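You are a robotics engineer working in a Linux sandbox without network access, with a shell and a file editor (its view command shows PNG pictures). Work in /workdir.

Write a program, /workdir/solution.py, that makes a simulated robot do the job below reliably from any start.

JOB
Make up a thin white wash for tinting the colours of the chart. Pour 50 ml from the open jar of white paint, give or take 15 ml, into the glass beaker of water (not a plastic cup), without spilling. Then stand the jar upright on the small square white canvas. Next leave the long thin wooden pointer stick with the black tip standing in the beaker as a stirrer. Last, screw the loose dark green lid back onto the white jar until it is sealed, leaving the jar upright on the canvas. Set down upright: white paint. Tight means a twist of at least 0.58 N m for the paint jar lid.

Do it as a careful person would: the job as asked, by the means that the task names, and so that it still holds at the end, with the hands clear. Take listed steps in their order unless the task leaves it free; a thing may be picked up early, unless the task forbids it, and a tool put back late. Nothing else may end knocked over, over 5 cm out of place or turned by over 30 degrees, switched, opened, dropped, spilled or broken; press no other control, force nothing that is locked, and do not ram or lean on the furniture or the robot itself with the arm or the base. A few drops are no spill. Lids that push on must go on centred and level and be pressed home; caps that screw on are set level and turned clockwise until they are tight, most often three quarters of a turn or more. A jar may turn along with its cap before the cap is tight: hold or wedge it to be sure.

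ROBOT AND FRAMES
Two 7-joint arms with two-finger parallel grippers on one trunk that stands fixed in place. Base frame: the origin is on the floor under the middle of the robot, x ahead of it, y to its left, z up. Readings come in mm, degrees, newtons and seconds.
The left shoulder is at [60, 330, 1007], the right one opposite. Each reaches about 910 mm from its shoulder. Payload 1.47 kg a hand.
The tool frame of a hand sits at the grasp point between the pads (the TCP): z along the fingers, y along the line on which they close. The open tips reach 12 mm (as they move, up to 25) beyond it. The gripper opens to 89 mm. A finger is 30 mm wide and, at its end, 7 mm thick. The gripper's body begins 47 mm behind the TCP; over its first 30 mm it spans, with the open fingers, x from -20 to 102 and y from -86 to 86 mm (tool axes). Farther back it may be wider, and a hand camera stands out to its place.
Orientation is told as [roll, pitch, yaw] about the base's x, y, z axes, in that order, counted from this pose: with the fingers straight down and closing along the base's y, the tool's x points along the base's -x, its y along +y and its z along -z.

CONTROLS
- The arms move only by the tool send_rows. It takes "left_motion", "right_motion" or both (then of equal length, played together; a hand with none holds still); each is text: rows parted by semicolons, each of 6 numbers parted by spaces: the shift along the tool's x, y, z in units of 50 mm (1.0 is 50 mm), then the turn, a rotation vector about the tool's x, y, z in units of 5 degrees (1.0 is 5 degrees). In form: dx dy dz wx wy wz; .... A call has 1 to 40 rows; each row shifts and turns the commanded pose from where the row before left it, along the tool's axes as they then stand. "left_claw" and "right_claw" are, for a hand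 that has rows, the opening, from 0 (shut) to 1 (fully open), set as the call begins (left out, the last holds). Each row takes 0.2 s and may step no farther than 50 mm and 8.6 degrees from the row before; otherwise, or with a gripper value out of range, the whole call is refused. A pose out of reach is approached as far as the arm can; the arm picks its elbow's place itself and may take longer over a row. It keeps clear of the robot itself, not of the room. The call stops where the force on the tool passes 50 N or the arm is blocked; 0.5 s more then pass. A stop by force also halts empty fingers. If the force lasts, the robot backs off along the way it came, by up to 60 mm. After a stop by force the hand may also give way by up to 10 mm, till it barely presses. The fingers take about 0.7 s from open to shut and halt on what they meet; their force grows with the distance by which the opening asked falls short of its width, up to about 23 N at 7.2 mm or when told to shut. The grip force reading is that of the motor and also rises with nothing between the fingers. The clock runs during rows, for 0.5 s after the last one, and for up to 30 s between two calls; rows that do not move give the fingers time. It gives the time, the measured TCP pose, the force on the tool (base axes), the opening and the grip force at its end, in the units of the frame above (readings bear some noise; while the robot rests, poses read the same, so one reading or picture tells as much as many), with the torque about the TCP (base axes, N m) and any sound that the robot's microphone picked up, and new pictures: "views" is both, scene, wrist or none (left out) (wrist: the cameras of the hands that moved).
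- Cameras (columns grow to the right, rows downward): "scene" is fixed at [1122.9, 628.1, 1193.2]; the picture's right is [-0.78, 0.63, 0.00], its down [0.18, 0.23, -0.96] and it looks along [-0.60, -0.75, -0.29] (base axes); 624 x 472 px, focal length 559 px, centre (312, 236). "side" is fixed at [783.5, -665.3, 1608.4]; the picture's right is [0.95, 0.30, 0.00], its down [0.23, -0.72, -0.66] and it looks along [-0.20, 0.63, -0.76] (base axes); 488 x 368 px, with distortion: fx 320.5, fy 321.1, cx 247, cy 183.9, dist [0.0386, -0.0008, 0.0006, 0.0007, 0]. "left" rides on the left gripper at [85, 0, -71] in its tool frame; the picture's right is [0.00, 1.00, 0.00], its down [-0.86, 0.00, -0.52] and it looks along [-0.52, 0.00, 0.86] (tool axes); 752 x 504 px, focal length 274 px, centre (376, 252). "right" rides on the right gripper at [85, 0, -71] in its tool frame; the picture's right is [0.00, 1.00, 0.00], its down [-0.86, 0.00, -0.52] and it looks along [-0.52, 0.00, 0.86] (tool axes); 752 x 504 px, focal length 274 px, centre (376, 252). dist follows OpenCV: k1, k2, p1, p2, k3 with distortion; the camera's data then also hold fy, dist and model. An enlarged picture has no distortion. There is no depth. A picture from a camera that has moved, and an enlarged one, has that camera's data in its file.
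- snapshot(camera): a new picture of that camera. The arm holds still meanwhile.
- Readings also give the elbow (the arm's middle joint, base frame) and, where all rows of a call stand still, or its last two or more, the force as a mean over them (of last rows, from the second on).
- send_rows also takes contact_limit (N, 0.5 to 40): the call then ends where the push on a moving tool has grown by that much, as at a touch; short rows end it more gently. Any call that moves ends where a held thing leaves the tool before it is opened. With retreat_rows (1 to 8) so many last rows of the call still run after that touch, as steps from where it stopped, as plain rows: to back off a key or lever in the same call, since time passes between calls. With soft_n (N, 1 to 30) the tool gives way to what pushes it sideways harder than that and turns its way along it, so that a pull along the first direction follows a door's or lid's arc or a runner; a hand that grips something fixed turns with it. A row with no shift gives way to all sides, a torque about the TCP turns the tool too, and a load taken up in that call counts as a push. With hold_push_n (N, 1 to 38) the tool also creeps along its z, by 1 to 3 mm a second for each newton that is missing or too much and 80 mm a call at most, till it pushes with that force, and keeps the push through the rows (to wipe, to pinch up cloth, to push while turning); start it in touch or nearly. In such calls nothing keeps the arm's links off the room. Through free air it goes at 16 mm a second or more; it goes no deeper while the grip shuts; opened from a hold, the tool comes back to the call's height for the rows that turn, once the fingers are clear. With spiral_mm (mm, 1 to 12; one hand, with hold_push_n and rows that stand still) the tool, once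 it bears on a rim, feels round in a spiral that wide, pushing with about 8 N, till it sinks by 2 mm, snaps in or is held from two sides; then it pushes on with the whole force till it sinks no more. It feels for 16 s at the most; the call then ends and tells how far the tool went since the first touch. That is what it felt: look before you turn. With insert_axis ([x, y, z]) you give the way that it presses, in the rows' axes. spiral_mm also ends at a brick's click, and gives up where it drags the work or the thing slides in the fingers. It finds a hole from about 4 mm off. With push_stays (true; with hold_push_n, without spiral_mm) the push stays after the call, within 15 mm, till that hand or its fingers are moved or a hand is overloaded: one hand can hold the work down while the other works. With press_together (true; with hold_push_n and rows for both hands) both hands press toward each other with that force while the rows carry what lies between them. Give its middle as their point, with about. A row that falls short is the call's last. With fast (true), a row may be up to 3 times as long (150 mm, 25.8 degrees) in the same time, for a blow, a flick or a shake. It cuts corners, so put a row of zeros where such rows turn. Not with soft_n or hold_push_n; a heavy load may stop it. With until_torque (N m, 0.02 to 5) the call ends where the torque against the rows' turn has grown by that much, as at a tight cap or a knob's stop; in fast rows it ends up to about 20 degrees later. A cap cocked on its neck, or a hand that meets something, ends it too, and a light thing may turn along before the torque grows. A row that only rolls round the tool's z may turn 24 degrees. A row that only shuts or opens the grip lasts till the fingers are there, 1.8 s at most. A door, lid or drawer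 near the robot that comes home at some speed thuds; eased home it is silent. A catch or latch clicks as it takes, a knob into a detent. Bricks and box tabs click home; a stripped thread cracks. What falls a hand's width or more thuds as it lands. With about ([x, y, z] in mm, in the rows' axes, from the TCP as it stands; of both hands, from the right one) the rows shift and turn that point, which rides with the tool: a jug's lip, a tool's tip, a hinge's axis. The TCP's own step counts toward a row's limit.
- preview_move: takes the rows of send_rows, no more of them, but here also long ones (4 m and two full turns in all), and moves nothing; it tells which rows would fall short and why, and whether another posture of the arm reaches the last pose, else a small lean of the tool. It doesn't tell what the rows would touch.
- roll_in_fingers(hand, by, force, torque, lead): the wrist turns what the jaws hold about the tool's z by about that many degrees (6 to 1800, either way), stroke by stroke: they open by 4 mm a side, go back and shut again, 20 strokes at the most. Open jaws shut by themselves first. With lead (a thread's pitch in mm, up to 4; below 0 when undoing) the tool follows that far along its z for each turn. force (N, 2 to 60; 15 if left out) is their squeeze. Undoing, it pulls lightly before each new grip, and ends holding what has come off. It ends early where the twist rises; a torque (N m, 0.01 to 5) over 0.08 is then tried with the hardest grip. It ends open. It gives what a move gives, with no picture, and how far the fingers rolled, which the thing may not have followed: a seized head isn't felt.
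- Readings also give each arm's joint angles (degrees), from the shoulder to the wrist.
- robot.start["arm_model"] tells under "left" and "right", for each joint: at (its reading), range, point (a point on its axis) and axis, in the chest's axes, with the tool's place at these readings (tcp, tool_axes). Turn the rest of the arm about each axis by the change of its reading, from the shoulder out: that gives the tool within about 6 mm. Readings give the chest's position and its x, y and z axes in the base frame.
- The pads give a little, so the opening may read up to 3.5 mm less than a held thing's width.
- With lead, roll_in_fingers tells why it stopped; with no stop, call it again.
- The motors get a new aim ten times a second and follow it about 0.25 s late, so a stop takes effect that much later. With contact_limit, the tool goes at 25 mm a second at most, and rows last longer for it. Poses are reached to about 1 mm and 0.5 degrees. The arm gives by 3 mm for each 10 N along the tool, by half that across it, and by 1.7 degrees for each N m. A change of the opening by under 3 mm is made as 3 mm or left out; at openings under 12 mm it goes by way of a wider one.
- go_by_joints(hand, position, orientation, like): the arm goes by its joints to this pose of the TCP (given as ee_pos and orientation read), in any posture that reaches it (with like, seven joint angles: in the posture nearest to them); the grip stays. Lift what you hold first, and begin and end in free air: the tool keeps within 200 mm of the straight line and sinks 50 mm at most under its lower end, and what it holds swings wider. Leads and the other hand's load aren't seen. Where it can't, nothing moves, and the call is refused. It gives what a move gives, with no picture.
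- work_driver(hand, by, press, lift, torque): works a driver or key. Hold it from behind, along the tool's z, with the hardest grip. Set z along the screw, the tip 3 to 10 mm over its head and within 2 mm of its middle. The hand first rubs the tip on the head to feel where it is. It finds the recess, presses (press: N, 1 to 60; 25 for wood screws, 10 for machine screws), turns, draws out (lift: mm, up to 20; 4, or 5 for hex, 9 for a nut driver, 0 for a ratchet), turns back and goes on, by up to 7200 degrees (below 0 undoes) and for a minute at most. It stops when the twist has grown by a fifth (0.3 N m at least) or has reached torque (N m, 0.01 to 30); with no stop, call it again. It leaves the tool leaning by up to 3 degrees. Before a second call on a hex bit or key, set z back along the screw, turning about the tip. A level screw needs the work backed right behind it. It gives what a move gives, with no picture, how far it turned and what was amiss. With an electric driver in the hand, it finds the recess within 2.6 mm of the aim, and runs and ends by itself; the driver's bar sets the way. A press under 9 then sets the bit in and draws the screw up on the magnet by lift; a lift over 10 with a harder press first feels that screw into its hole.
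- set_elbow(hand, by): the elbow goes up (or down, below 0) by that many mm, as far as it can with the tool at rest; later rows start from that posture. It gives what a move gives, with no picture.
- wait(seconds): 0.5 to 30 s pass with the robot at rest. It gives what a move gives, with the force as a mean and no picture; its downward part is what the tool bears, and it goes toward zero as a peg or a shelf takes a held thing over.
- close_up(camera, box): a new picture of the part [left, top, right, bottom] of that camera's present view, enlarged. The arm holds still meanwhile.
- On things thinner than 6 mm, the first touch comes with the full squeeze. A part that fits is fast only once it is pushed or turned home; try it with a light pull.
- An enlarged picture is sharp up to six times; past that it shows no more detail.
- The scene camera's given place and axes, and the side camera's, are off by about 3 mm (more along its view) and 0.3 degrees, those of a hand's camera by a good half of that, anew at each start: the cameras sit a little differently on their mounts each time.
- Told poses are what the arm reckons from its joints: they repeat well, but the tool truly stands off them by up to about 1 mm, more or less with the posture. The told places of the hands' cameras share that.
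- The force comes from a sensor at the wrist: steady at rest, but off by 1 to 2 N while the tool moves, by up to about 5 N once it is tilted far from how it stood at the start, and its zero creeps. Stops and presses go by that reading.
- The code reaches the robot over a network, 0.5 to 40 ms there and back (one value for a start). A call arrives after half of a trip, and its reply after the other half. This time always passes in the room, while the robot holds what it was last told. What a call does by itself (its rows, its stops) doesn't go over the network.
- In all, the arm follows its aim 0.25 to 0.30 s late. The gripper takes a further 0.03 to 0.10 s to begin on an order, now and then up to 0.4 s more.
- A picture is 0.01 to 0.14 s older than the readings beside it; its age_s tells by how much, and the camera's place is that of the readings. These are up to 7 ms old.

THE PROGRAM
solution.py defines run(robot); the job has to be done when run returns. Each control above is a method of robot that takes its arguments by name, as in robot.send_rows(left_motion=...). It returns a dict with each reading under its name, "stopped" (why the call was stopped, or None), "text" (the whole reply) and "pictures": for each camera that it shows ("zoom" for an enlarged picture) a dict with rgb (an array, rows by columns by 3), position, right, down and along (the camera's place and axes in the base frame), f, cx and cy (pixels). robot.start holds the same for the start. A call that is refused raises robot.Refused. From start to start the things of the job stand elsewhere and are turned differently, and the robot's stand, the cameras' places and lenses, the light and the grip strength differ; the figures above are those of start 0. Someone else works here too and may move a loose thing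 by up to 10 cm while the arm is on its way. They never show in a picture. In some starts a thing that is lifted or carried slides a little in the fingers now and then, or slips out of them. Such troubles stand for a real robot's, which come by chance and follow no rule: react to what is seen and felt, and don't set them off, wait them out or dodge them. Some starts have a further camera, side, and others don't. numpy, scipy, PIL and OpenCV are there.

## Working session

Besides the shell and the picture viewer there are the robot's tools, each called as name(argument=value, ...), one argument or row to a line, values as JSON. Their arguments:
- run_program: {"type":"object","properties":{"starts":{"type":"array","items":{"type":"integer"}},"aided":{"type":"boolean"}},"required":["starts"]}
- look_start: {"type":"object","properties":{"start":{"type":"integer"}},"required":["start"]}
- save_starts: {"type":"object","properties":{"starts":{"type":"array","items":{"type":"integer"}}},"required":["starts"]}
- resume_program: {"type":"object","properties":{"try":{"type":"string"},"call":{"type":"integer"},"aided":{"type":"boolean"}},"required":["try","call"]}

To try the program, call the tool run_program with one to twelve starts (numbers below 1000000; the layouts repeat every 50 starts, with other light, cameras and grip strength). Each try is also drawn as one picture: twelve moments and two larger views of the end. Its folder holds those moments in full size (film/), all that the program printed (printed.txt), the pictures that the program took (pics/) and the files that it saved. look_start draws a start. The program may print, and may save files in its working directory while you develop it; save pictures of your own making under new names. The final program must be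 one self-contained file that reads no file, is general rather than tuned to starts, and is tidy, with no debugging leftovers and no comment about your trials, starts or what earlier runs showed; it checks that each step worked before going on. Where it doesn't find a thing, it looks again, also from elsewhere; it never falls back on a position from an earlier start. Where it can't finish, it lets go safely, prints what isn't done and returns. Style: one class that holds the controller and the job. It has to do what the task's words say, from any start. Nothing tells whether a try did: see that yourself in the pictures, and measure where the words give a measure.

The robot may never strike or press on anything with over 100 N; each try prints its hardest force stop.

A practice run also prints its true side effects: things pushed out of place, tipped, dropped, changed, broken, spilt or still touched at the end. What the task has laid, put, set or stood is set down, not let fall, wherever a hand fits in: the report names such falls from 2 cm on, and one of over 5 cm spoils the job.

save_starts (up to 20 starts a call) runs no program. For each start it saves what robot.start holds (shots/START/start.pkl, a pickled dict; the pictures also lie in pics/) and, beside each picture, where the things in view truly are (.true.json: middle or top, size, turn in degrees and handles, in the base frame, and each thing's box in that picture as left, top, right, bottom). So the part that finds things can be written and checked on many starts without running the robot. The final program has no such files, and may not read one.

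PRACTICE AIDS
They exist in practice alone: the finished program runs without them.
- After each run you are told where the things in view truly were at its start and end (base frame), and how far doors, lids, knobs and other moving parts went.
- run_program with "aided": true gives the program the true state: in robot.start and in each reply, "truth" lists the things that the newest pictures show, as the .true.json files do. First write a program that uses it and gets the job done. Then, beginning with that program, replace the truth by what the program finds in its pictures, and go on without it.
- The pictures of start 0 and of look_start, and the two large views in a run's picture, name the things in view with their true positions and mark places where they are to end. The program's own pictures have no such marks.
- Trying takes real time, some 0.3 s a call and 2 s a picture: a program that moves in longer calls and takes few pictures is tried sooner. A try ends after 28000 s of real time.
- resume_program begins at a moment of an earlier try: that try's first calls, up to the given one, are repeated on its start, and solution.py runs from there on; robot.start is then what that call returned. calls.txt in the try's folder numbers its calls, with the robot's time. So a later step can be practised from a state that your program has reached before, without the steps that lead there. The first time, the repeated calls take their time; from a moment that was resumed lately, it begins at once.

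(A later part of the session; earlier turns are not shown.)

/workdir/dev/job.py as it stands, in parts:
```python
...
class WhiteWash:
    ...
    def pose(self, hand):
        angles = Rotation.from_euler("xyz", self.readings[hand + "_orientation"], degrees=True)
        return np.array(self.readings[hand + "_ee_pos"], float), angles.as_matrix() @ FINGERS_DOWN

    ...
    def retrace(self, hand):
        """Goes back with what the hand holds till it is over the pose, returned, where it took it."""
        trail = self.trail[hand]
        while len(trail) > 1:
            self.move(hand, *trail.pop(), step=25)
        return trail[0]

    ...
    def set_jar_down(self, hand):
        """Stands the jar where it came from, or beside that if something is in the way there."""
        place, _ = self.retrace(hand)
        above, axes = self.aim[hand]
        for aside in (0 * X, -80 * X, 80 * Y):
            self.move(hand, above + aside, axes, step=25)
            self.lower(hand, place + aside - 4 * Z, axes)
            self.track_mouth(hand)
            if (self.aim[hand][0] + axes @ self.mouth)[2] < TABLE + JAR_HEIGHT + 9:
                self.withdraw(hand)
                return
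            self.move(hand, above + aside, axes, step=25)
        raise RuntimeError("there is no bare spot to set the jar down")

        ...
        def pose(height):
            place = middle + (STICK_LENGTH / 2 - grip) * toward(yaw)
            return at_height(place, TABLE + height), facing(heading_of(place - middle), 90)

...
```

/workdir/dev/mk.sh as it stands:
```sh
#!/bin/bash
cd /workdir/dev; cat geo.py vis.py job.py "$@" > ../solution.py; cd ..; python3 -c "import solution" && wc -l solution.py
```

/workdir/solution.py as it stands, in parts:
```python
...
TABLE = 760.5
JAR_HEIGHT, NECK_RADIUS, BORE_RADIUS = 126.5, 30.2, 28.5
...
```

```bash
cd /workdir; grep -n -E "TROUBLE|EXC" runs/031_start224/log.txt; awk '/retrace/{f=1} f' runs/031_start224/log.txt | cut -c1-200 | head -32
```

```text
88 117.3 move<retrace<set_jar_down L [687.7, 315.2, 945.7] h-9/d24 j [-7, 23, 2, 132, -18, -42, 7] F [-0.5, -1.4, -4.1] [0.07, -0.27, 0.2] w 73.4
89 121.3 move<retrace<set_jar_down L [660.9, -54.4, 947.0] h0/d24 j [52, 50, -2, 77, 90, -45, -62] F [0.4, -1.0, -4.0] [0.08, -0.21, 0.14] w 73.4
90 122.0 move<set_jar_down<stand_jar L [661.2, -54.0, 947.2] h0/d24 j [52, 50, -2, 77, 90, -45, -62] F [0.3, -1.0, -4.0] [0.09, -0.2, 0.14] w 73.4
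91 130.7 lower<set_jar_down<stand_jar L [661.2, -53.7, 852.3] h0/d24 j [54, 60, -4, 80, 80, -45, -44] F [1.0, -0.8, -1.6] [0.09, -0.18, 0.14] w 73.4
91 130.7   TEXT ["stopped in row 40 (left hand): the force on the tool changed by as much as was asked; the commanded pose now lies on the row's line, as far along as t"]
92 130.7   SEE fit_held_mouth ('#92', [65.8, 0.0, -20.6], 'h0/d24') -> ([65.2, 2.5, -18.9], 0.72) 0.2s
93 132.7 move<set_jar_down<stand_jar L [660.7, -54.1, 949.0] h-0/d24 j [52, 49, -1, 77, 90, -45, -62] F [0.3, -0.7, -4.0] [0.06, -0.23, 0.09] w 73.4
94 134.4 move<set_jar_down<stand_jar L [580.3, -54.0, 948.9] h0/d24 j [58, 40, 0, 97, 85, -51, -49] F [0.4, -0.6, -3.8] [0.06, -0.18, 0.09] w 73.4
95 143.0 lower<set_jar_down<stand_jar L [580.2, -54.2, 848.5] h0/d24 j [59, 52, -2, 98, 75, -52, -32] F [0.3, -0.9, -3.9] [0.07, -0.19, 0.13] w 73.4
96 146.2 lower<set_jar_down<stand_jar L [580.2, -53.9, 822.5] h0/d24 j [59, 56, -2, 97, 73, -53, -28] F [0.5, -0.9, -2.3] [0.02, -0.29, 0.1] w 73.4
96 146.2   TEXT ["stopped in row 13 (left hand): the force on the tool changed by as much as was asked; the commanded pose now lies on the row's line, as far along as t"]
97 146.2   SEE fit_held_mouth ('#97', [65.8, 0.0, -20.6], 'h0/d24') -> ([64.7, 2.8, -18.7], 0.71) 0.2s
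98 147.4 release<withdraw<set_jar_down L [580.3, -53.8, 822.6] h-0/d24 j [59, 55, -2, 98, 72, -53, -28] F [0.3, -0.7, -1.9] [0.05, -0.24, 0.09] w 88.7
99 148.9 withdraw<set_jar_down<stand_jar L [525.2, -54.0, 847.0] h-0/d24 j [62, 48, 1, 107, 75, -58, -26] F [0.5, -1.0, -1.7] [0.07, -0.22, 0.14] w 88.7
100 150.7 withdraw<set_jar_down<stand_jar L [488.3, -53.6, 949.6] h-0/d24 j [64, 32, 4, 111, 86, -59, -40] F [-0.1, -0.7, -2.1] [0.05, -0.29, 0.1] w 88.7
101 153.6 travel<park<withdraw L [470.0, 250.1, 1080.4] h-0/d45 j [13, -41, 0, 153, -22, 26, 29] F [0.8, -0.5, -1.1] [0.07, -0.03, 0.06] w 88.7
102 153.6   SEE find_jar ('#102', [640.0, -190.0, 760.5], 200) -> ([593.0, -46.5, 760.5], (12.0, 'h180/d-90'), 0.7) 0.7s
103 153.6   SEE find_jar ('#103', [593.0, -46.5, 760.5], 70) -> ([589.2, -54.8, 760.5], (87.0, 'h180/d-90'), 0.75) 0.4s
104 157.1 travel<lift_jar<take_jar R [490.1, -49.3, 929.3] h-3/d24 j [60, 24, 1, 133, 75, -59, -24] F [0.0, 0.0, 0.2] [0.0, 0.02, 0.01] w 88.4
105 157.1   SEE find_jar ('#105', [589.2, -54.8, 760.5], 24) -> ([589.5, -53.5, 760.5], (0.0, 'h180/d-90'), 0.83) 0.4s
106 159.1 move<lift_jar<take_jar R [499.6, -53.1, 854.9] h-0/d24 j [58, 36, 0, 136, 61, -62, -8] F [0.1, -0.2, 0.1] [0.01, 0.02, 0.04] w 88.4
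107 159.1   SEE find_jar ('#107', [589.5, -53.5, 760.5], 24) -> ([589.2, -53.5, 760.5], (87.0, 'h180/d-90'), 0.79) 0.5s
108 160.4 move<lift_jar<take_jar R [522.1, -53.2, 844.6] h-0/d24 j [56, 39, -2, 132, 58, -60, -7] F [0.0, -0.2, -0.3] [0.02, -0.05, 0.05] w 88.4
109 162.2 move<lift_jar<take_jar R [581.4, -53.5, 818.0] h-0/d24 j [52, 47, -5, 122, 52, -56, -7] F [0.0, -0.1, 0.1] [0.0, 0.02, 0.04] w 88.4
110 162.2   SEE fit_held_mouth ('#110', [65.8, 0.0, -20.6], 'h0/d24') -> ([67.3, 0.0, -20.9], 0.72) 0.2s
112 165.2 grasp<lift_jar<take_jar R [581.2, -53.4, 818.4] h-0/d24 j [52, 47, -5, 122, 52, -56, -7] F [0.1, 0.0, 0.2] [0.0, 0.02, 0.04] w 73.4
113 167.8 move<carry<lift_jar R [581.2, -53.3, 948.4] h-0/d24 j [56, 26, -7, 124, 66, -47, -28] F [0.0, -0.1, -2.1] [0.01, 0.02, 0.03] w 73.4
115 168.9   SEE fit_held_mouth ('#115', [65.8, 0.0, -20.6], 'h0/d24') -> ([67.1, -0.5, -20.3], 0.68) 0.3s
116 172.6 move<carry<stand_jar R [711.6, -302.7, 953.2] h-35/d24 j [36, 42, -16, 93, 95, -45, -52] F [-0.1, 0.2, -2.2] [-0.01, 0.0, 0.0] w 73.4
117 175.6 travel<stand_jar L [679.9, 110.1, 1069.7] h-70/d42 j [7, 18, 2, 91, 51, 56, -86] F [-2.1, -1.2, -1.0] [0.03, -0.24, 0.26] w 88.7
118 175.6   SEE fit_held_mouth ('#118', [65.8, 0.0, -20.6], 'h0/d24') -> ([66.9, -0.3, -20.5], 0.73) 0.2s
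119 175.6   SEE fit_canvas ('#119', [718.0, -307.0], 12) -> ([714.2, -310.8, 776.0], 27.0, 0.67) 0.1s
```

```bash
cd /workdir; python3 - <<'E'
s=open('dev/job.py').read()
s=s.replace('< TABLE + JAR_HEIGHT + 9:','< TABLE + JAR_HEIGHT + 11:')
s=s.replace('"""Goes back with what the hand holds till it is over the pose, returned, where it took it."""','"""Carries the hand\'s load back to above the pose where it was taken, and returns that pose."""')
open('dev/job.py','w').write(s)
E
bash dev/mk.sh; cp solution.py dev/final_v7.py; diff dev/final_v6.py dev/final_v7.py | grep '^>' | head -90; python3 -m pyflakes solution.py 2>&1 | head; awk 'length>112' solution.py
```

```text
1225 solution.py
> X, Y, Z = UPRIGHT = np.eye(3)
> def leaning(angles):
>     """The axes of an upright thing tipped by two angles about x and y, or by each such pair."""
>     return Rotation.from_euler("xy", angles, degrees=True).as_matrix()
> 
> 
> def mouth_support(picture, centres, slack, axes=UPRIGHT):
>     rings = np.array([circle(NECK_RADIUS), circle(BORE_RADIUS)]) @ axes[..., None, :, :].swapaxes(-1, -2)
> def jar_yaw(picture, foot, lean):
>         points = foot + body @ (lean @ turn(Z, yaw)).T
>     """The foot of the open jar, which stands as high as near, and its yaw and lean.
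> 
>     It shows as a white lip round a shaded mouth.
>     """
>     def score(mouths, slack, lean=UPRIGHT):
>         return pale * hollow * grey * mouth_support(picture, mouths, slack, lean)
> 
>     def leaning_score(poses, slack):
>         return score(poses[:, :3], slack, leaning(poses[:, 3:]))
>     def refined(rough, lean):
>         mouth, quality = fit(partial(score, lean=lean), rough, (3, 3, 3), (1, 1, 1))
>         foot = at_height(mouth - JAR_HEIGHT * lean[:, 2], near[2])
>         yaw, outline = jar_yaw(picture, foot, lean)
>         return foot, (yaw, lean), quality * min(1, outline / 0.2)
> 
>     level, _ = fit(score, near + JAR_HEIGHT * Z, (reach, reach, 0), (4, 4, 3))
>     upright, clear = refined(level, UPRIGHT), 0.64
>     if upright[2] >= clear:
>         return upright
>     guess = *level[:2], near[2] + JAR_HEIGHT + 3, 0, 0  # it may stand with one edge on something
>     pose, _ = fit(leaning_score, guess, (20, 20, 0, 10, 10), (4, 4, 1, 5, 5), finest=0.5)
>     tipped = refined(pose[:3], leaning(pose[3:]))
>     return tipped if tipped[2] >= clear + 0.04 else upright
>     def retrace(self, hand):
>         """Carries the hand's load back to above the pose where it was taken, and returns that pose."""
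>         trail = self.trail[hand]
>         while len(trail) > 1:
>             self.move(hand, *trail.pop(), step=25)
>         return trail[0]
> 
>         if self.trail[hand] and self.width(hand) > 3:
>             place, axes = self.retrace(hand)
>         """The thing's place and turn if the hand sees it within reach of near, else None."""
>         place, turned, score = finder(self.look(hand, middle, radius), near, reach)
>         return (place, turned) if score >= least and apart(place, near) <= reach else None
>     def jar_pose(self, foot, heading, lean=UPRIGHT):
>         axes = lean @ facing(heading, JAR_DIP)
>         return foot + JAR_HEIGHT * lean[:, 2] - axes @ self.mouth, axes
>         foot, (yaw, _) = self.confirm("jar", hand, foot, 130)
>         foot, (_, lean) = self.confirm("jar", hand, foot, 85)
>         place, axes = self.jar_pose(foot, heading, lean)
>         self.carry(hand, place + height * Z, lean.T @ axes, step=18)
>         foot, (yaw, _) = self.search("jar", "right")
>             foot, (yaw, _) = self.search("jar", "right")
>     def set_jar_down(self, hand):
>         """Stands the jar where it came from, or beside that if something is in the way there."""
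>         place, _ = self.retrace(hand)
>         above, axes = self.aim[hand]
>         for aside in (0 * X, -80 * X, 80 * Y):
>             self.move(hand, above + aside, axes, step=25)
>             self.lower(hand, place + aside - 4 * Z, axes)
>             self.track_mouth(hand)
>             if (self.aim[hand][0] + axes @ self.mouth)[2] < TABLE + JAR_HEIGHT + 11:
>                 self.withdraw(hand)
>                 return
>             self.move(hand, above + aside, axes, step=25)
>         raise RuntimeError("there is no bare spot to set the jar down")
> 
>             if self.trail[hand]:
>                 self.set_jar_down(hand)
python3.13: No module named pyflakes
        black = np.clip((wood - shade[0]) / 0.7, 0, 1) + np.clip((np.minimum(*shade[1:]) - shade[0]) / 0.5, 0, 1)
```

run_program(
  starts=[233,234,235,236,237,238,239,240,241,242,243,244],
)

```text
start 233: the program ran to its end; ended at 284 s after 203 calls; force stops 0; side effects: none; picture: runs/032_start233/film.png
truly, at the start (base frame, mm): white paint jar middle [670.0, -50.0, 824.0], turned -90.0 degrees; brush water pot middle [729.0, 205.0, 809.0], turned 92.0 degrees; mini canvas middle [674.0, -266.0, 768.0], turned -60.0 degrees; pointer stick middle [606.0, 94.0, 765.0], turned 8.0 degrees; paint jar lid middle [540.0, -150.0, 771.0], turned -90.0 degrees; masking tape strip middle [486.0, 25.0, 761.0], turned -90.0 degrees; masking tape strip middle [511.0, 25.0, 761.0], turned -90.0 degrees; pencil middle [520.0, -380.0, 764.0], turned -84.0 degrees
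truly, at the end (base frame, mm): white paint jar middle [679.0, -269.0, 839.0], turned -128.0 degrees; brush water pot middle [729.0, 205.0, 809.0], turned 92.0 degrees; mini canvas middle [674.0, -266.0, 768.0], turned -60.0 degrees; pointer stick middle [772.0, 211.0, 880.0], turned -175.0 degrees; paint jar lid middle [679.0, -269.0, 894.0], turned 38.0 degrees; pencil middle [520.0, -380.0, 764.0], turned -84.0 degrees; eraser middle [565.0, -370.0, 766.0], turned -102.0 degrees; taped chart of green mixes middle [584.0, 191.0, 761.0], turned -90.0 degrees; masking tape strip middle [486.0, 25.0, 761.0], turned -90.0 degrees; masking tape strip middle [511.0, 25.0, 761.0], turned -90.0 degrees; masking tape strip middle [536.0, 25.0, 761.0], turned -90.0 degrees; masking tape strip middle [561.0, 25.0, 761.0], turned -90.0 degrees; long tape strip middle [654.0, 80.0, 761.0], turned -90.0 degrees; masking tape strip middle [586.0, 25.0, 761.0], turned -90.0 degrees; masking tape strip middle [612.0, 25.0, 761.0], turned -90.0 degrees; masking tape strip middle [637.0, 25.0, 761.0], turned -90.0 degrees
truly, parts that move: ochre tube lid turns from 0 (shut) to 150 (open) degrees: -0 at the start, -0 to -0 on the way, -0 at the end; magenta tube lid turns from 0 (shut) to 150 (open) degrees: 0 at the start, 0 to 0 on the way, 0 at the end; lemon tube lid turns from 0 (shut) to 150 (open) degrees: -0 at the start, -0 to -0 on the way, -0 at the end; paint scale tare button slides from 0 (shut) to 2 (open) mm: -0 at the start, -0 to -0 on the way, -0 at the end
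pour_paint: the jar has slid too far down in the fingers
Done: about 52 ml poured, the stirrer stands, and the lid took 0.82 N m after 267 degrees.

start 234: the program ran to its end; ended at 312 s after 208 calls; force stops 0; side effects: none; picture: runs/032_start234/film.png
truly, at the start (base frame, mm): white paint jar middle [670.0, -50.0, 824.0], turned -90.0 degrees; brush water pot middle [731.0, 267.0, 809.0], turned 70.0 degrees; mini canvas middle [680.0, -359.0, 768.0], turned 175.0 degrees; pointer stick middle [606.0, 94.0, 765.0], turned 8.0 degrees; masking tape strip middle [486.0, 25.0, 761.0], turned -90.0 degrees; masking tape strip middle [511.0, 25.0, 761.0], turned -90.0 degrees; masking tape strip middle [536.0, 25.0, 761.0], turned -90.0 degrees; paint jar lid middle [540.0, -150.0, 771.0], turned -90.0 degrees; taped chart of green mixes middle [584.0, 191.0, 761.0], turned -90.0 degrees; masking tape strip middle [561.0, 25.0, 761.0], turned -90.0 degrees
truly, at the end (base frame, mm): white paint jar middle [679.0, -360.0, 839.0], turned -149.0 degrees; brush water pot middle [731.0, 267.0, 809.0], turned 70.0 degrees; mini canvas middle [680.0, -359.0, 768.0], turned 175.0 degrees; pointer stick middle [775.0, 277.0, 880.0], turned -169.0 degrees; paint jar lid middle [679.0, -360.0, 894.0], turned 37.0 degrees; pencil middle [520.0, -380.0, 764.0], turned -84.0 degrees; eraser middle [565.0, -370.0, 766.0], turned -102.0 degrees; taped chart of green mixes middle [584.0, 191.0, 761.0], turned -90.0 degrees; masking tape strip middle [486.0, 25.0, 761.0], turned -90.0 degrees; masking tape strip middle [511.0, 25.0, 761.0], turned -90.0 degrees; masking tape strip middle [536.0, 25.0, 761.0], turned -90.0 degrees; masking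 tape strip middle [561.0, 25.0, 761.0], turned -90.0 degrees; long tape strip middle [654.0, 80.0, 761.0], turned -90.0 degrees; masking tape strip middle [586.0, 25.0, 761.0], turned -90.0 degrees; masking tape strip middle [612.0, 25.0, 761.0], turned -90.0 degrees; masking tape strip middle [637.0, 25.0, 761.0], turned -90.0 degrees
truly, parts that move: lemon tube lid turns from 0 (shut) to 150 (open) degrees: -0 at the start, -0 to -0 on the way, -0 at the end; ochre tube lid turns from 0 (shut) to 150 (open) degrees: -0 at the start, -0 to -0 on the way, -0 at the end; magenta tube lid turns from 0 (shut) to 150 (open) degrees: 0 at the start, 0 to 0 on the way, 0 at the end; paint scale tare button slides from 0 (shut) to 2 (open) mm: -0 at the start, -0 to -0 on the way, -0 at the end; pouring medium pump slides from 0 (shut) to 13 (open) mm: -0 at the start, -0 to -0 on the way, -0 at the end
Done: about 51 ml poured, the stirrer stands, and the lid took 0.83 N m after 277 degrees.

start 235: the program ran to its end; ended at 309 s after 208 calls; force stops 0; side effects: none; picture: runs/032_start235/film.png
truly, at the start (base frame, mm): white paint jar middle [670.0, 0.0, 824.0], turned -90.0 degrees; brush water pot middle [728.0, 299.0, 809.0], turned 173.0 degrees; mini canvas middle [682.0, -345.0, 768.0], turned 39.0 degrees; pointer stick middle [606.0, 144.0, 765.0], turned 8.0 degrees; masking tape strip middle [486.0, 75.0, 761.0], turned -90.0 degrees; masking tape strip middle [511.0, 75.0, 761.0], turned -90.0 degrees; masking tape strip middle [536.0, 75.0, 761.0], turned -90.0 degrees; masking tape strip middle [561.0, 75.0, 761.0], turned -90.0 degrees; taped chart of green mixes middle [584.0, 241.0, 761.0], turned -90.0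 degrees; masking tape strip middle [586.0, 75.0, 761.0], turned -90.0 degrees; masking tape strip middle [612.0, 75.0, 761.0], turned -90.0 degrees; paint jar lid middle [540.0, -100.0, 771.0], turned -90.0 degrees
truly, at the end (base frame, mm): white paint jar middle [682.0, -341.0, 839.0], turned -132.0 degrees; brush water pot middle [728.0, 299.0, 809.0], turned 173.0 degrees; mini canvas middle [682.0, -345.0, 768.0], turned 39.0 degrees; pointer stick middle [776.0, 317.0, 889.0], turned -159.0 degrees; paint jar lid middle [682.0, -341.0, 894.0], turned 56.0 degrees; pencil middle [520.0, -330.0, 764.0], turned -84.0 degrees; eraser middle [565.0, -320.0, 766.0], turned -102.0 degrees; taped chart of green mixes middle [584.0, 241.0, 761.0], turned -90.0 degrees; masking tape strip middle [486.0, 75.0, 761.0], turned -90.0 degrees; masking tape strip middle [511.0, 75.0, 761.0], turned -90.0 degrees; masking tape strip middle [536.0, 75.0, 761.0], turned -90.0 degrees; masking tape strip middle [561.0, 75.0, 761.0], turned -90.0 degrees; masking tape strip middle [586.0, 75.0, 761.0], turned -90.0 degrees; long tape strip middle [654.0, 130.0, 761.0], turned -90.0 degrees; masking tape strip middle [612.0, 75.0, 761.0], turned -90.0 degrees; masking tape strip middle [637.0, 75.0, 761.0], turned -90.0 degrees
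truly, parts that move: ochre tube lid turns from 0 (shut) to 150 (open) degrees: -0 at the start, -0 to -0 on the way, -0 at the end; lemon tube lid turns from 0 (shut) to 150 (open) degrees: -0 at the start, -0 to -0 on the way, -0 at the end; magenta tube lid turns from 0 (shut) to 150 (open) degrees: 0 at the start, 0 to 0 on the way, 0 at the end; paint scale tare button slides from 0 (shut) to 2 (open) mm: -0 at the start, -0 to -0 on the way, -0 at the end; pouring medium pump slides from 0 (shut) to 13 (open) mm: -0 at the start, -0 to -0 on the way, -0 at the end
Done: about 58 ml poured, the stirrer stands, and the lid took 0.85 N m after 261 degrees.

start 236: the program ran to its end; ended at 344 s after 225 calls; force stops 0; side effects: none; picture: runs/032_start236/film.png
truly, at the start (base frame, mm): white paint jar middle [720.0, -50.0, 824.0], turned -90.0 degrees; brush water pot middle [849.0, 326.0, 809.0], turned 80.0 degrees; mini canvas middle [814.0, -325.0, 768.0], turned -8.0 degrees; pointer stick middle [656.0, 94.0, 765.0], turned 8.0 degrees; masking tape strip middle [536.0, 25.0, 761.0], turned -90.0 degrees; masking tape strip middle [561.0, 25.0, 761.0], turned -90.0 degrees; paint jar lid middle [590.0, -150.0, 771.0], turned -90.0 degrees; masking tape strip middle [586.0, 25.0, 761.0], turned -90.0 degrees; taped chart of green mixes middle [634.0, 191.0, 761.0], turned -90.0 degrees
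truly, at the end (base frame, mm): white paint jar middle [813.0, -337.0, 839.0], turned -138.0 degrees; brush water pot middle [849.0, 326.0, 809.0], turned 80.0 degrees; mini canvas middle [805.0, -323.0, 768.0], turned -10.0 degrees; pointer stick middle [889.0, 345.0, 880.0], turned -157.0 degrees; pencil middle [570.0, -380.0, 764.0], turned -84.0 degrees; eraser middle [615.0, -370.0, 766.0], turned -102.0 degrees; taped chart of green mixes middle [634.0, 191.0, 761.0], turned -90.0 degrees; masking tape strip middle [536.0, 25.0, 761.0], turned -90.0 degrees; masking tape strip middle [561.0, 25.0, 761.0], turned -90.0 degrees; paint jar lid middle [813.0, -337.0, 894.0], turned 42.0 degrees; masking tape strip middle [586.0, 25.0, 761.0], turned -90.0 degrees; masking tape strip middle [611.0, 25.0, 761.0], turned -90.0 degrees; masking tape strip middle [636.0, 25.0, 761.0], turned -90.0 degrees; long tape strip middle [704.0, 80.0, 761.0], turned -90.0 degrees; masking tape strip middle [662.0, 25.0, 761.0], turned -90.0 degrees; masking tape strip middle [687.0, 25.0, 761.0], turned -90.0 degrees
truly, parts that move: lemon tube lid turns from 0 (shut) to 150 (open) degrees: -0 at the start, -0 to -0 on the way, -0 at the end; ochre tube lid turns from 0 (shut) to 150 (open) degrees: -0 at the start, -0 to -0 on the way, -0 at the end; magenta tube lid turns from 0 (shut) to 150 (open) degrees: 0 at the start, 0 to 0 on the way, 0 at the end; paint scale tare button slides from 0 (shut) to 2 (open) mm: -0 at the start, -0 to -0 on the way, -0 at the end
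Done: about 53 ml poured, the stirrer stands, and the lid took 0.78 N m after 270 degrees.

start 237: the program ran to its end; ended at 320 s after 220 calls; force stops 0; side effects: none; picture: runs/032_start237/film.png
truly, at the start (base frame, mm): white paint jar middle [620.0, -100.0, 824.0], turned -90.0 degrees; brush water pot middle [705.0, 179.0, 809.0], turned -16.0 degrees; mini canvas middle [728.0, -339.0, 768.0], turned 74.0 degrees; pointer stick middle [556.0, 45.0, 765.0], turned 8.0 degrees; paint jar lid middle [490.0, -200.0, 771.0], turned -90.0 degrees; taped chart of green mixes middle [534.0, 141.0, 761.0], turned -90.0 degrees; masking tape strip middle [436.0, -25.0, 761.0], turned -90.0 degrees; masking tape strip middle [461.0, -25.0, 761.0], turned -90.0 degrees; pencil middle [470.0, -430.0, 764.0], turned -84.0 degrees; masking tape strip middle [486.0, -25.0, 761.0], turned -90.0 degrees; eraser middle [515.0, -420.0, 766.0], turned -102.0 degrees; masking tape strip middle [511.0, -25.0, 761.0], turned -90.0 degrees; masking tape strip middle [536.0, -25.0, 761.0], turned -90.0 degrees; masking tape strip middle [562.0, -25.0, 761.0], turned -90.0 degrees; long tape strip middle [604.0, 30.0, 761.0], turned -90.0 degrees; long tape strip middle [603.0, -69.0, 761.0], turned -90.0 degrees
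truly, at the end (base frame, mm): white paint jar middle [716.0, -334.0, 839.0], turned -138.0 degrees; brush water pot middle [705.0, 179.0, 809.0], turned -16.0 degrees; mini canvas middle [709.0, -319.0, 768.0], turned 73.0 degrees; pointer stick middle [744.0, 201.0, 881.0], turned -155.0 degrees; paint jar lid middle [716.0, -334.0, 894.0], turned 17.0 degrees; pencil middle [470.0, -430.0, 764.0], turned -84.0 degrees; eraser middle [515.0, -420.0, 766.0], turned -102.0 degrees; taped chart of green mixes middle [534.0, 141.0, 761.0], turned -90.0 degrees; long tape strip middle [604.0, 30.0, 761.0], turned -90.0 degrees; taped chart of red mixes middle [708.0, 142.0, 761.0], turned -90.0 degrees; masking tape strip middle [461.0, -25.0, 761.0], turned -90.0 degrees; masking tape strip middle [486.0, -25.0, 761.0], turned -90.0 degrees; masking tape strip middle [436.0, -25.0, 761.0], turned -90.0 degrees; masking tape strip middle [511.0, -25.0, 761.0], turned -90.0 degrees; masking tape strip middle [536.0, -25.0, 761.0], turned -90.0 degrees; masking tape strip middle [562.0, -25.0, 761.0], turned -90.0 degrees
truly, parts that move: ochre tube lid turns from 0 (shut) to 150 (open) degrees: -0 at the start, -0 to -0 on the way, -0 at the end; lemon tube lid turns from 0 (shut) to 150 (open) degrees: -0 at the start, -0 to -0 on the way, -0 at the end; magenta tube lid turns from 0 (shut) to 150 (open) degrees: 0 at the start, 0 to 0 on the way, 0 at the end; paint scale tare button slides from 0 (shut) to 2 (open) mm: -0 at the start, -0 to -0 on the way, -0 at the end; pouring medium pump slides from 0 (shut) to 13 (open) mm: -0 at the start, -0 to -0 on the way, -0 at the end; black tube lid turns from 0 (shut) to 150 (open) degrees: -0 at the start, -0 to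 -0 on the way, -0 at the end
Done: about 52 ml poured, the stirrer stands, and the lid took 0.79 N m after 274 degrees.

start 238: the program ran to its end; ended at 376 s after 250 calls; force stops 0; side effects: none; picture: runs/032_start238/film.png
truly, at the start (base frame, mm): white paint jar middle [670.0, 0.0, 824.0], turned -90.0 degrees; brush water pot middle [774.0, 440.0, 809.0], turned 21.0 degrees; mini canvas middle [784.0, -242.0, 768.0], turned -51.0 degrees; pointer stick middle [606.0, 144.0, 765.0], turned 8.0 degrees; paint jar lid middle [540.0, -100.0, 771.0], turned -90.0 degrees; masking tape strip middle [486.0, 75.0, 761.0], turned -90.0 degrees; taped chart of green mixes middle [584.0, 241.0, 761.0], turned -90.0 degrees; masking tape strip middle [511.0, 75.0, 761.0], turned -90.0 degrees; masking tape strip middle [536.0, 75.0, 761.0], turned -90.0 degrees; masking tape strip middle [561.0, 75.0, 761.0], turned -90.0 degrees; masking tape strip middle [586.0, 75.0, 761.0], turned -90.0 degrees; pencil middle [520.0, -330.0, 764.0], turned -84.0 degrees; masking tape strip middle [612.0, 75.0, 761.0], turned -90.0 degrees; eraser middle [565.0, -320.0, 766.0], turned -102.0 degrees; long tape strip middle [654.0, 130.0, 761.0], turned -90.0 degrees; masking tape strip middle [637.0, 75.0, 761.0], turned -90.0 degrees
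truly, at the end (base frame, mm): white paint jar middle [767.0, -247.0, 839.0], turned -125.0 degrees; brush water pot middle [774.0, 440.0, 809.0], turned 21.0 degrees; mini canvas middle [765.0, -245.0, 768.0], turned -48.0 degrees; pointer stick middle [816.0, 457.0, 880.0], turned -157.0 degrees; pencil middle [520.0, -330.0, 764.0], turned -84.0 degrees; eraser middle [565.0, -320.0, 766.0], turned -102.0 degrees; taped chart of green mixes middle [584.0, 241.0, 761.0], turned -90.0 degrees; masking tape strip middle [486.0, 75.0, 761.0], turned -90.0 degrees; masking tape strip middle [511.0, 75.0, 761.0], turned -90.0 degrees; masking tape strip middle [536.0, 75.0, 761.0], turned -90.0 degrees; paint jar lid middle [767.0, -247.0, 894.0], turned 57.0 degrees; masking tape strip middle [561.0, 75.0, 761.0], turned -90.0 degrees; masking tape strip middle [586.0, 75.0, 761.0], turned -90.0 degrees; long tape strip middle [654.0, 130.0, 761.0], turned -90.0 degrees; masking tape strip middle [612.0, 75.0, 761.0], turned -90.0 degrees; masking tape strip middle [637.0, 75.0, 761.0], turned -90.0 degrees
truly, parts that move: lemon tube lid turns from 0 (shut) to 150 (open) degrees: -0 at the start, -0 to -0 on the way, -0 at the end; ochre tube lid turns from 0 (shut) to 150 (open) degrees: -0 at the start, -0 to -0 on the way, -0 at the end; magenta tube lid turns from 0 (shut) to 150 (open) degrees: 0 at the start, 0 to 0 on the way, 0 at the end; paint scale tare button slides from 0 (shut) to 2 (open) mm: -0 at the start, -0 to -0 on the way, -0 at the end; pouring medium pump slides from 0 (shut) to 13 (open) mm: -0 at the start, -0 to -0 on the way, -0 at the end
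close_jar: stopped in row 6 (right hand): the held thing left the tool; the commanded pose is now the measured one
Done: about 50 ml poured, the stirrer stands, and the lid took 0.78 N m after 262 degrees.

start 239: the program ran to its end; ended at 310 s after 210 calls; force stops 0; side effects: none; picture: runs/032_start239/film.png
truly, at the start (base frame, mm): white paint jar middle [620.0, -50.0, 824.0], turned -90.0 degrees; brush water pot middle [703.0, 266.0, 809.0], turned -4.0 degrees; mini canvas middle [661.0, -354.0, 768.0], turned -147.0 degrees; pointer stick middle [556.0, 95.0, 765.0], turned 8.0 degrees; paint jar lid middle [490.0, -150.0, 771.0], turned -90.0 degrees
truly, at the end (base frame, mm): white paint jar middle [666.0, -360.0, 839.0], turned -133.0 degrees; brush water pot middle [703.0, 266.0, 809.0], turned -4.0 degrees; mini canvas middle [661.0, -354.0, 768.0], turned -147.0 degrees; pointer stick middle [745.0, 283.0, 881.0], turned -159.0 degrees; paint jar lid middle [666.0, -360.0, 894.0], turned 45.0 degrees; pencil middle [470.0, -380.0, 764.0], turned -84.0 degrees; eraser middle [515.0, -370.0, 766.0], turned -102.0 degrees; taped chart of green mixes middle [534.0, 191.0, 761.0], turned -90.0 degrees; long tape strip middle [604.0, 80.0, 761.0], turned -90.0 degrees; masking tape strip middle [461.0, 25.0, 761.0], turned -90.0 degrees; masking tape strip middle [486.0, 25.0, 761.0], turned -90.0 degrees; masking tape strip middle [436.0, 25.0, 761.0], turned -90.0 degrees; masking tape strip middle [511.0, 25.0, 761.0], turned -90.0 degrees; masking tape strip middle [536.0, 25.0, 761.0], turned -90.0 degrees; masking tape strip middle [562.0, 25.0, 761.0], turned -90.0 degrees; taped chart of red mixes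 middle [708.0, 192.0, 761.0], turned -90.0 degrees
truly, parts that move: lemon tube lid turns from 0 (shut) to 150 (open) degrees: -0 at the start, -0 to -0 on the way, -0 at the end; ochre tube lid turns from 0 (shut) to 150 (open) degrees: -0 at the start, -0 to -0 on the way, -0 at the end; magenta tube lid turns from 0 (shut) to 150 (open) degrees: 0 at the start, 0 to 0 on the way, 0 at the end; paint scale tare button slides from 0 (shut) to 2 (open) mm: -0 at the start, -0 to -0 on the way, -0 at the end; black tube lid turns from 0 (shut) to 150 (open) degrees: -0 at the start, -0 to -0 on the way, -0 at the end
Done: about 47 ml poured, the stirrer stands, and the lid took 0.86 N m after 261 degrees.

start 240: the program ran to its end; ended at 340 s after 230 calls; force stops 0; side effects: none; picture: runs/032_start240/film.png
truly, at the start (base frame, mm): white paint jar middle [670.0, -100.0, 824.0], turned -90.0 degrees; brush water pot middle [738.0, 204.0, 809.0], turned 69.0 degrees; mini canvas middle [789.0, -328.0, 768.0], turned -2.0 degrees; pointer stick middle [606.0, 44.0, 765.0], turned 8.0 degrees; masking tape strip middle [486.0, -25.0, 761.0], turned -90.0 degrees; paint jar lid middle [540.0, -200.0, 771.0], turned -90.0 degrees; taped chart of green mixes middle [584.0, 141.0, 761.0], turned -90.0 degrees; masking tape strip middle [511.0, -25.0, 761.0], turned -90.0 degrees; masking tape strip middle [536.0, -25.0, 761.0], turned -90.0 degrees; masking tape strip middle [561.0, -25.0, 761.0], turned -90.0 degrees
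truly, at the end (base frame, mm): white paint jar middle [772.0, -322.0, 839.0], turned -122.0 degrees; brush water pot middle [738.0, 204.0, 809.0], turned 69.0 degrees; mini canvas middle [773.0, -326.0, 768.0], turned 5.0 degrees; pointer stick middle [782.0, 213.0, 880.0], turned -171.0 degrees; pencil middle [520.0, -430.0, 764.0], turned -84.0 degrees; eraser middle [565.0, -420.0, 766.0], turned -102.0 degrees; taped chart of green mixes middle [584.0, 141.0, 761.0], turned -90.0 degrees; paint jar lid middle [772.0, -322.0, 894.0], turned 36.0 degrees; masking tape strip middle [486.0, -25.0, 761.0], turned -90.0 degrees; masking tape strip middle [511.0, -25.0, 761.0], turned -90.0 degrees; masking tape strip middle [536.0, -25.0, 761.0], turned -90.0 degrees; long tape strip middle [654.0, 30.0, 761.0], turned -90.0 degrees; masking tape strip middle [561.0, -25.0, 761.0], turned -90.0 degrees; masking tape strip middle [586.0, -25.0, 761.0], turned -90.0 degrees; masking tape strip middle [612.0, -25.0, 761.0], turned -90.0 degrees; taped chart of red mixes middle [758.0, 142.0, 761.0], turned -90.0 degrees
truly, parts that move: lemon tube lid turns from 0 (shut) to 150 (open) degrees: -0 at the start, -0 to -0 on the way, -0 at the end; ochre tube lid turns from 0 (shut) to 150 (open) degrees: -0 at the start, -0 to -0 on the way, -0 at the end; magenta tube lid turns from 0 (shut) to 150 (open) degrees: 0 at the start, 0 to 0 on the way, 0 at the end; paint scale tare button slides from 0 (shut) to 2 (open) mm: -0 at the start, -0 to -0 on the way, -0 at the end
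Done: about 53 ml poured, the stirrer stands, and the lid took 0.84 N m after 261 degrees.

start 241: the program ran to its end; ended at 300 s after 205 calls; force stops 0; side effects: none; picture: runs/032_start241/film.png
truly, at the start (base frame, mm): white paint jar middle [620.0, 0.0, 824.0], turned -90.0 degrees; brush water pot middle [694.0, 382.0, 809.0], turned -23.0 degrees; mini canvas middle [657.0, -241.0, 768.0], turned 39.0 degrees; pointer stick middle [556.0, 145.0, 765.0], turned 8.0 degrees; taped chart of green mixes middle [534.0, 241.0, 761.0], turned -90.0 degrees; masking tape strip middle [436.0, 75.0, 761.0], turned -90.0 degrees; masking tape strip middle [461.0, 75.0, 761.0], turned -90.0 degrees; masking tape strip middle [486.0, 75.0, 761.0], turned -90.0 degrees; masking tape strip middle [511.0, 75.0, 761.0], turned -90.0 degrees; masking tape strip middle [536.0, 75.0, 761.0], turned -90.0 degrees; masking tape strip middle [562.0, 75.0, 761.0], turned -90.0 degrees; long tape strip middle [604.0, 130.0, 761.0], turned -90.0 degrees; masking tape strip middle [587.0, 75.0, 761.0], turned -90.0 degrees; long tape strip middle [604.0, 81.0, 761.0], turned -90.0 degrees; masking tape strip middle [612.0, 75.0, 761.0], turned -90.0 degrees; long tape strip middle [603.0, 31.0, 761.0], turned -90.0 degrees
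truly, at the end (base frame, mm): white paint jar middle [666.0, -254.0, 839.0], turned -132.0 degrees; brush water pot middle [694.0, 382.0, 809.0], turned -23.0 degrees; mini canvas middle [657.0, -241.0, 768.0], turned 39.0 degrees; pointer stick middle [730.0, 408.0, 880.0], turned -142.0 degrees; paint jar lid middle [666.0, -254.0, 894.0], turned 45.0 degrees; pencil middle [470.0, -330.0, 764.0], turned -84.0 degrees; eraser middle [515.0, -320.0, 766.0], turned -102.0 degrees; taped chart of green mixes middle [534.0, 241.0, 761.0], turned -90.0 degrees; masking tape strip middle [461.0, 75.0, 761.0], turned -90.0 degrees; masking tape strip middle [486.0, 75.0, 761.0], turned -90.0 degrees; masking tape strip middle [436.0, 75.0, 761.0], turned -90.0 degrees; long tape strip middle [604.0, 130.0, 761.0], turned -90.0 degrees; masking tape strip middle [511.0, 75.0, 761.0], turned -90.0 degrees; masking tape strip middle [536.0, 75.0, 761.0], turned -90.0 degrees; masking tape strip middle [562.0, 75.0, 761.0], turned -90.0 degrees; masking tape strip middle [587.0, 75.0, 761.0], turned -90.0 degrees
truly, parts that move: lemon tube lid turns from 0 (shut) to 150 (open) degrees: -0 at the start, -0 to -0 on the way, -0 at the end; ochre tube lid turns from 0 (shut) to 150 (open) degrees: -0 at the start, -0 to -0 on the way, -0 at the end; magenta tube lid turns from 0 (shut) to 150 (open) degrees: 0 at the start, 0 to 0 on the way, 0 at the end; paint scale tare button slides from 0 (shut) to 2 (open) mm: -0 at the start, -0 to -0 on the way, -0 at the end
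pour_paint: the jar has slid too far down in the fingers
Done: about 53 ml poured, the stirrer stands, and the lid took 0.78 N m after 271 degrees.

start 242: the program ran to its end; ended at 303 s after 207 calls; force stops 0; side effects: none; picture: runs/032_start242/film.png
truly, at the start (base frame, mm): white paint jar middle [620.0, -50.0, 824.0], turned -90.0 degrees; brush water pot middle [723.0, 227.0, 809.0], turned 39.0 degrees; mini canvas middle [720.0, -293.0, 768.0], turned -171.0 degrees; pointer stick middle [556.0, 95.0, 765.0], turned 8.0 degrees; masking tape strip middle [436.0, 25.0, 761.0], turned -90.0 degrees; masking tape strip middle [461.0, 25.0, 761.0], turned -90.0 degrees; taped chart of green mixes middle [534.0, 191.0, 761.0], turned -90.0 degrees; masking tape strip middle [486.0, 25.0, 761.0], turned -90.0 degrees; paint jar lid middle [490.0, -150.0, 771.0], turned -90.0 degrees; masking tape strip middle [511.0, 25.0, 761.0], turned -90.0 degrees; masking tape strip middle [536.0, 25.0, 761.0], turned -90.0 degrees; masking tape strip middle [562.0, 25.0, 761.0], turned -90.0 degrees; long tape strip middle [604.0, 80.0, 761.0], turned -90.0 degrees; masking tape strip middle [587.0, 25.0, 761.0], turned -90.0 degrees; pencil middle [470.0, -380.0, 764.0], turned -84.0 degrees; long tape strip middle [604.0, 31.0, 761.0], turned -90.0 degrees
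truly, at the end (base frame, mm): white paint jar middle [720.0, -294.0, 839.0], turned -132.0 degrees; brush water pot middle [723.0, 227.0, 809.0], turned 39.0 degrees; mini canvas middle [720.0, -293.0, 768.0], turned -171.0 degrees; pointer stick middle [766.0, 237.0, 880.0], turned -168.0 degrees; pencil middle [470.0, -380.0, 764.0], turned -84.0 degrees; eraser middle [515.0, -370.0, 766.0], turned -102.0 degrees; paint jar lid middle [720.0, -294.0, 894.0], turned 27.0 degrees; taped chart of green mixes middle [534.0, 191.0, 761.0], turned -90.0 degrees; long tape strip middle [604.0, 80.0, 761.0], turned -90.0 degrees; masking tape strip middle [461.0, 25.0, 761.0], turned -90.0 degrees; masking tape strip middle [486.0, 25.0, 761.0], turned -90.0 degrees; masking tape strip middle [436.0, 25.0, 761.0], turned -90.0 degrees; masking tape strip middle [511.0, 25.0, 761.0], turned -90.0 degrees; masking tape strip middle [536.0, 25.0, 761.0], turned -90.0 degrees; masking tape strip middle [562.0, 25.0, 761.0], turned -90.0 degrees; taped chart of red mixes middle [708.0, 192.0, 761.0], turned -90.0 degrees
truly, parts that move: ochre tube lid turns from 0 (shut) to 150 (open) degrees: -0 at the start, -0 to -0 on the way, -0 at the end; lemon tube lid turns from 0 (shut) to 150 (open) degrees: -0 at the start, -0 to -0 on the way, -0 at the end; magenta tube lid turns from 0 (shut) to 150 (open) degrees: 0 at the start, 0 to 0 on the way, 0 at the end; paint scale tare button slides from 0 (shut) to 2 (open) mm: -0 at the start, -0 to -0 on the way, -0 at the end; pouring medium pump slides from 0 (shut) to 13 (open) mm: -0 at the start, -0 to -0 on the way, -0 at the end; black tube lid turns from 0 (shut) to 150 (open) degrees: -0 at the start, -0 to -0 on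 the way, -0 at the end
Done: about 51 ml poured, the stirrer stands, and the lid took 0.79 N m after 262 degrees.

start 243: the program ran to its end; ended at 340 s after 228 calls; force stops 0; side effects: none; picture: runs/032_start243/film.png
truly, at the start (base frame, mm): white paint jar middle [670.0, -100.0, 824.0], turned -90.0 degrees; brush water pot middle [772.0, 214.0, 809.0], turned 51.0 degrees; mini canvas middle [770.0, -353.0, 768.0], turned 9.0 degrees; pointer stick middle [606.0, 44.0, 765.0], turned 8.0 degrees; paint jar lid middle [540.0, -200.0, 771.0], turned -90.0 degrees; masking tape strip middle [486.0, -25.0, 761.0], turned -90.0 degrees; masking tape strip middle [511.0, -25.0, 761.0], turned -90.0 degrees; masking tape strip middle [536.0, -25.0, 761.0], turned -90.0 degrees; masking tape strip middle [561.0, -25.0, 761.0], turned -90.0 degrees
truly, at the end (base frame, mm): white paint jar middle [747.0, -341.0, 839.0], turned -126.0 degrees; brush water pot middle [772.0, 214.0, 809.0], turned 51.0 degrees; mini canvas middle [747.0, -341.0, 768.0], turned 12.0 degrees; pointer stick middle [814.0, 229.0, 880.0], turned -162.0 degrees; pencil middle [520.0, -430.0, 764.0], turned -84.0 degrees; eraser middle [565.0, -420.0, 766.0], turned -102.0 degrees; paint jar lid middle [747.0, -341.0, 894.0], turned 39.0 degrees; taped chart of green mixes middle [584.0, 141.0, 761.0], turned -90.0 degrees; masking tape strip middle [486.0, -25.0, 761.0], turned -90.0 degrees; masking tape strip middle [511.0, -25.0, 761.0], turned -90.0 degrees; masking tape strip middle [536.0, -25.0, 761.0], turned -90.0 degrees; long tape strip middle [654.0, 30.0, 761.0], turned -90.0 degrees; masking tape strip middle [561.0, -25.0, 761.0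], turned -90.0 degrees; masking tape strip middle [586.0, -25.0, 761.0], turned -90.0 degrees; masking tape strip middle [612.0, -25.0, 761.0], turned -90.0 degrees; taped chart of red mixes middle [758.0, 142.0, 761.0], turned -90.0 degrees
truly, parts that move: lemon tube lid turns from 0 (shut) to 150 (open) degrees: -0 at the start, -0 to -0 on the way, -0 at the end; ochre tube lid turns from 0 (shut) to 150 (open) degrees: -0 at the start, -0 to -0 on the way, -0 at the end; magenta tube lid turns from 0 (shut) to 150 (open) degrees: 0 at the start, 0 to 0 on the way, 0 at the end; paint scale tare button slides from 0 (shut) to 2 (open) mm: -0 at the start, -0 to -0 on the way, -0 at the end
Done: about 56 ml poured, the stirrer stands, and the lid took 0.78 N m after 258 degrees.

start 244: the program ran to its end; ended at 300 s after 207 calls; force stops 0; side effects: none; picture: runs/032_start244/film.png
truly, at the start (base frame, mm): white paint jar middle [720.0, -50.0, 824.0], turned -90.0 degrees; brush water pot middle [787.0, 237.0, 809.0], turned 143.0 degrees; mini canvas middle [747.0, -279.0, 768.0], turned -70.0 degrees; pointer stick middle [656.0, 94.0, 765.0], turned 8.0 degrees; taped chart of green mixes middle [634.0, 191.0, 761.0], turned -90.0 degrees; masking tape strip middle [536.0, 25.0, 761.0], turned -90.0 degrees; paint jar lid middle [590.0, -150.0, 771.0], turned -90.0 degrees; masking tape strip middle [561.0, 25.0, 761.0], turned -90.0 degrees; masking tape strip middle [586.0, 25.0, 761.0], turned -90.0 degrees; masking tape strip middle [611.0, 25.0, 761.0], turned -90.0 degrees; masking tape strip middle [636.0, 25.0, 761.0], turned -90.0 degrees
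truly, at the end (base frame, mm): white paint jar middle [737.0, -280.0, 839.0], turned -128.0 degrees; brush water pot middle [788.0, 237.0, 809.0], turned 143.0 degrees; mini canvas middle [747.0, -279.0, 768.0], turned -71.0 degrees; pointer stick middle [827.0, 252.0, 880.0], turned -159.0 degrees; pencil middle [570.0, -380.0, 764.0], turned -84.0 degrees; paint jar lid middle [737.0, -280.0, 894.0], turned 42.0 degrees; eraser middle [615.0, -370.0, 766.0], turned -102.0 degrees; taped chart of green mixes middle [634.0, 191.0, 761.0], turned -90.0 degrees; masking tape strip middle [536.0, 25.0, 761.0], turned -90.0 degrees; masking tape strip middle [561.0, 25.0, 761.0], turned -90.0 degrees; masking tape strip middle [586.0, 25.0, 761.0], turned -90.0 degrees; masking tape strip middle [611.0, 25.0, 761.0], turned -90.0 degrees; masking tape strip middle [636.0, 25.0, 761.0], turned -90.0 degrees; long tape strip middle [704.0, 80.0, 761.0], turned -90.0 degrees; masking tape strip middle [662.0, 25.0, 761.0], turned -90.0 degrees; masking tape strip middle [687.0, 25.0, 761.0], turned -90.0 degrees
truly, parts that move: ochre tube lid turns from 0 (shut) to 150 (open) degrees: -0 at the start, -0 to -0 on the way, -0 at the end; lemon tube lid turns from 0 (shut) to 150 (open) degrees: -0 at the start, -0 to -0 on the way, -0 at the end; magenta tube lid turns from 0 (shut) to 150 (open) degrees: 0 at the start, 0 to 0 on the way, 0 at the end; paint scale tare button slides from 0 (shut) to 2 (open) mm: -0 at the start, -0 to -0 on the way, -0 at the end
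Done: about 49 ml poured, the stirrer stands, and the lid took 0.78 N m after 262 degrees.
```

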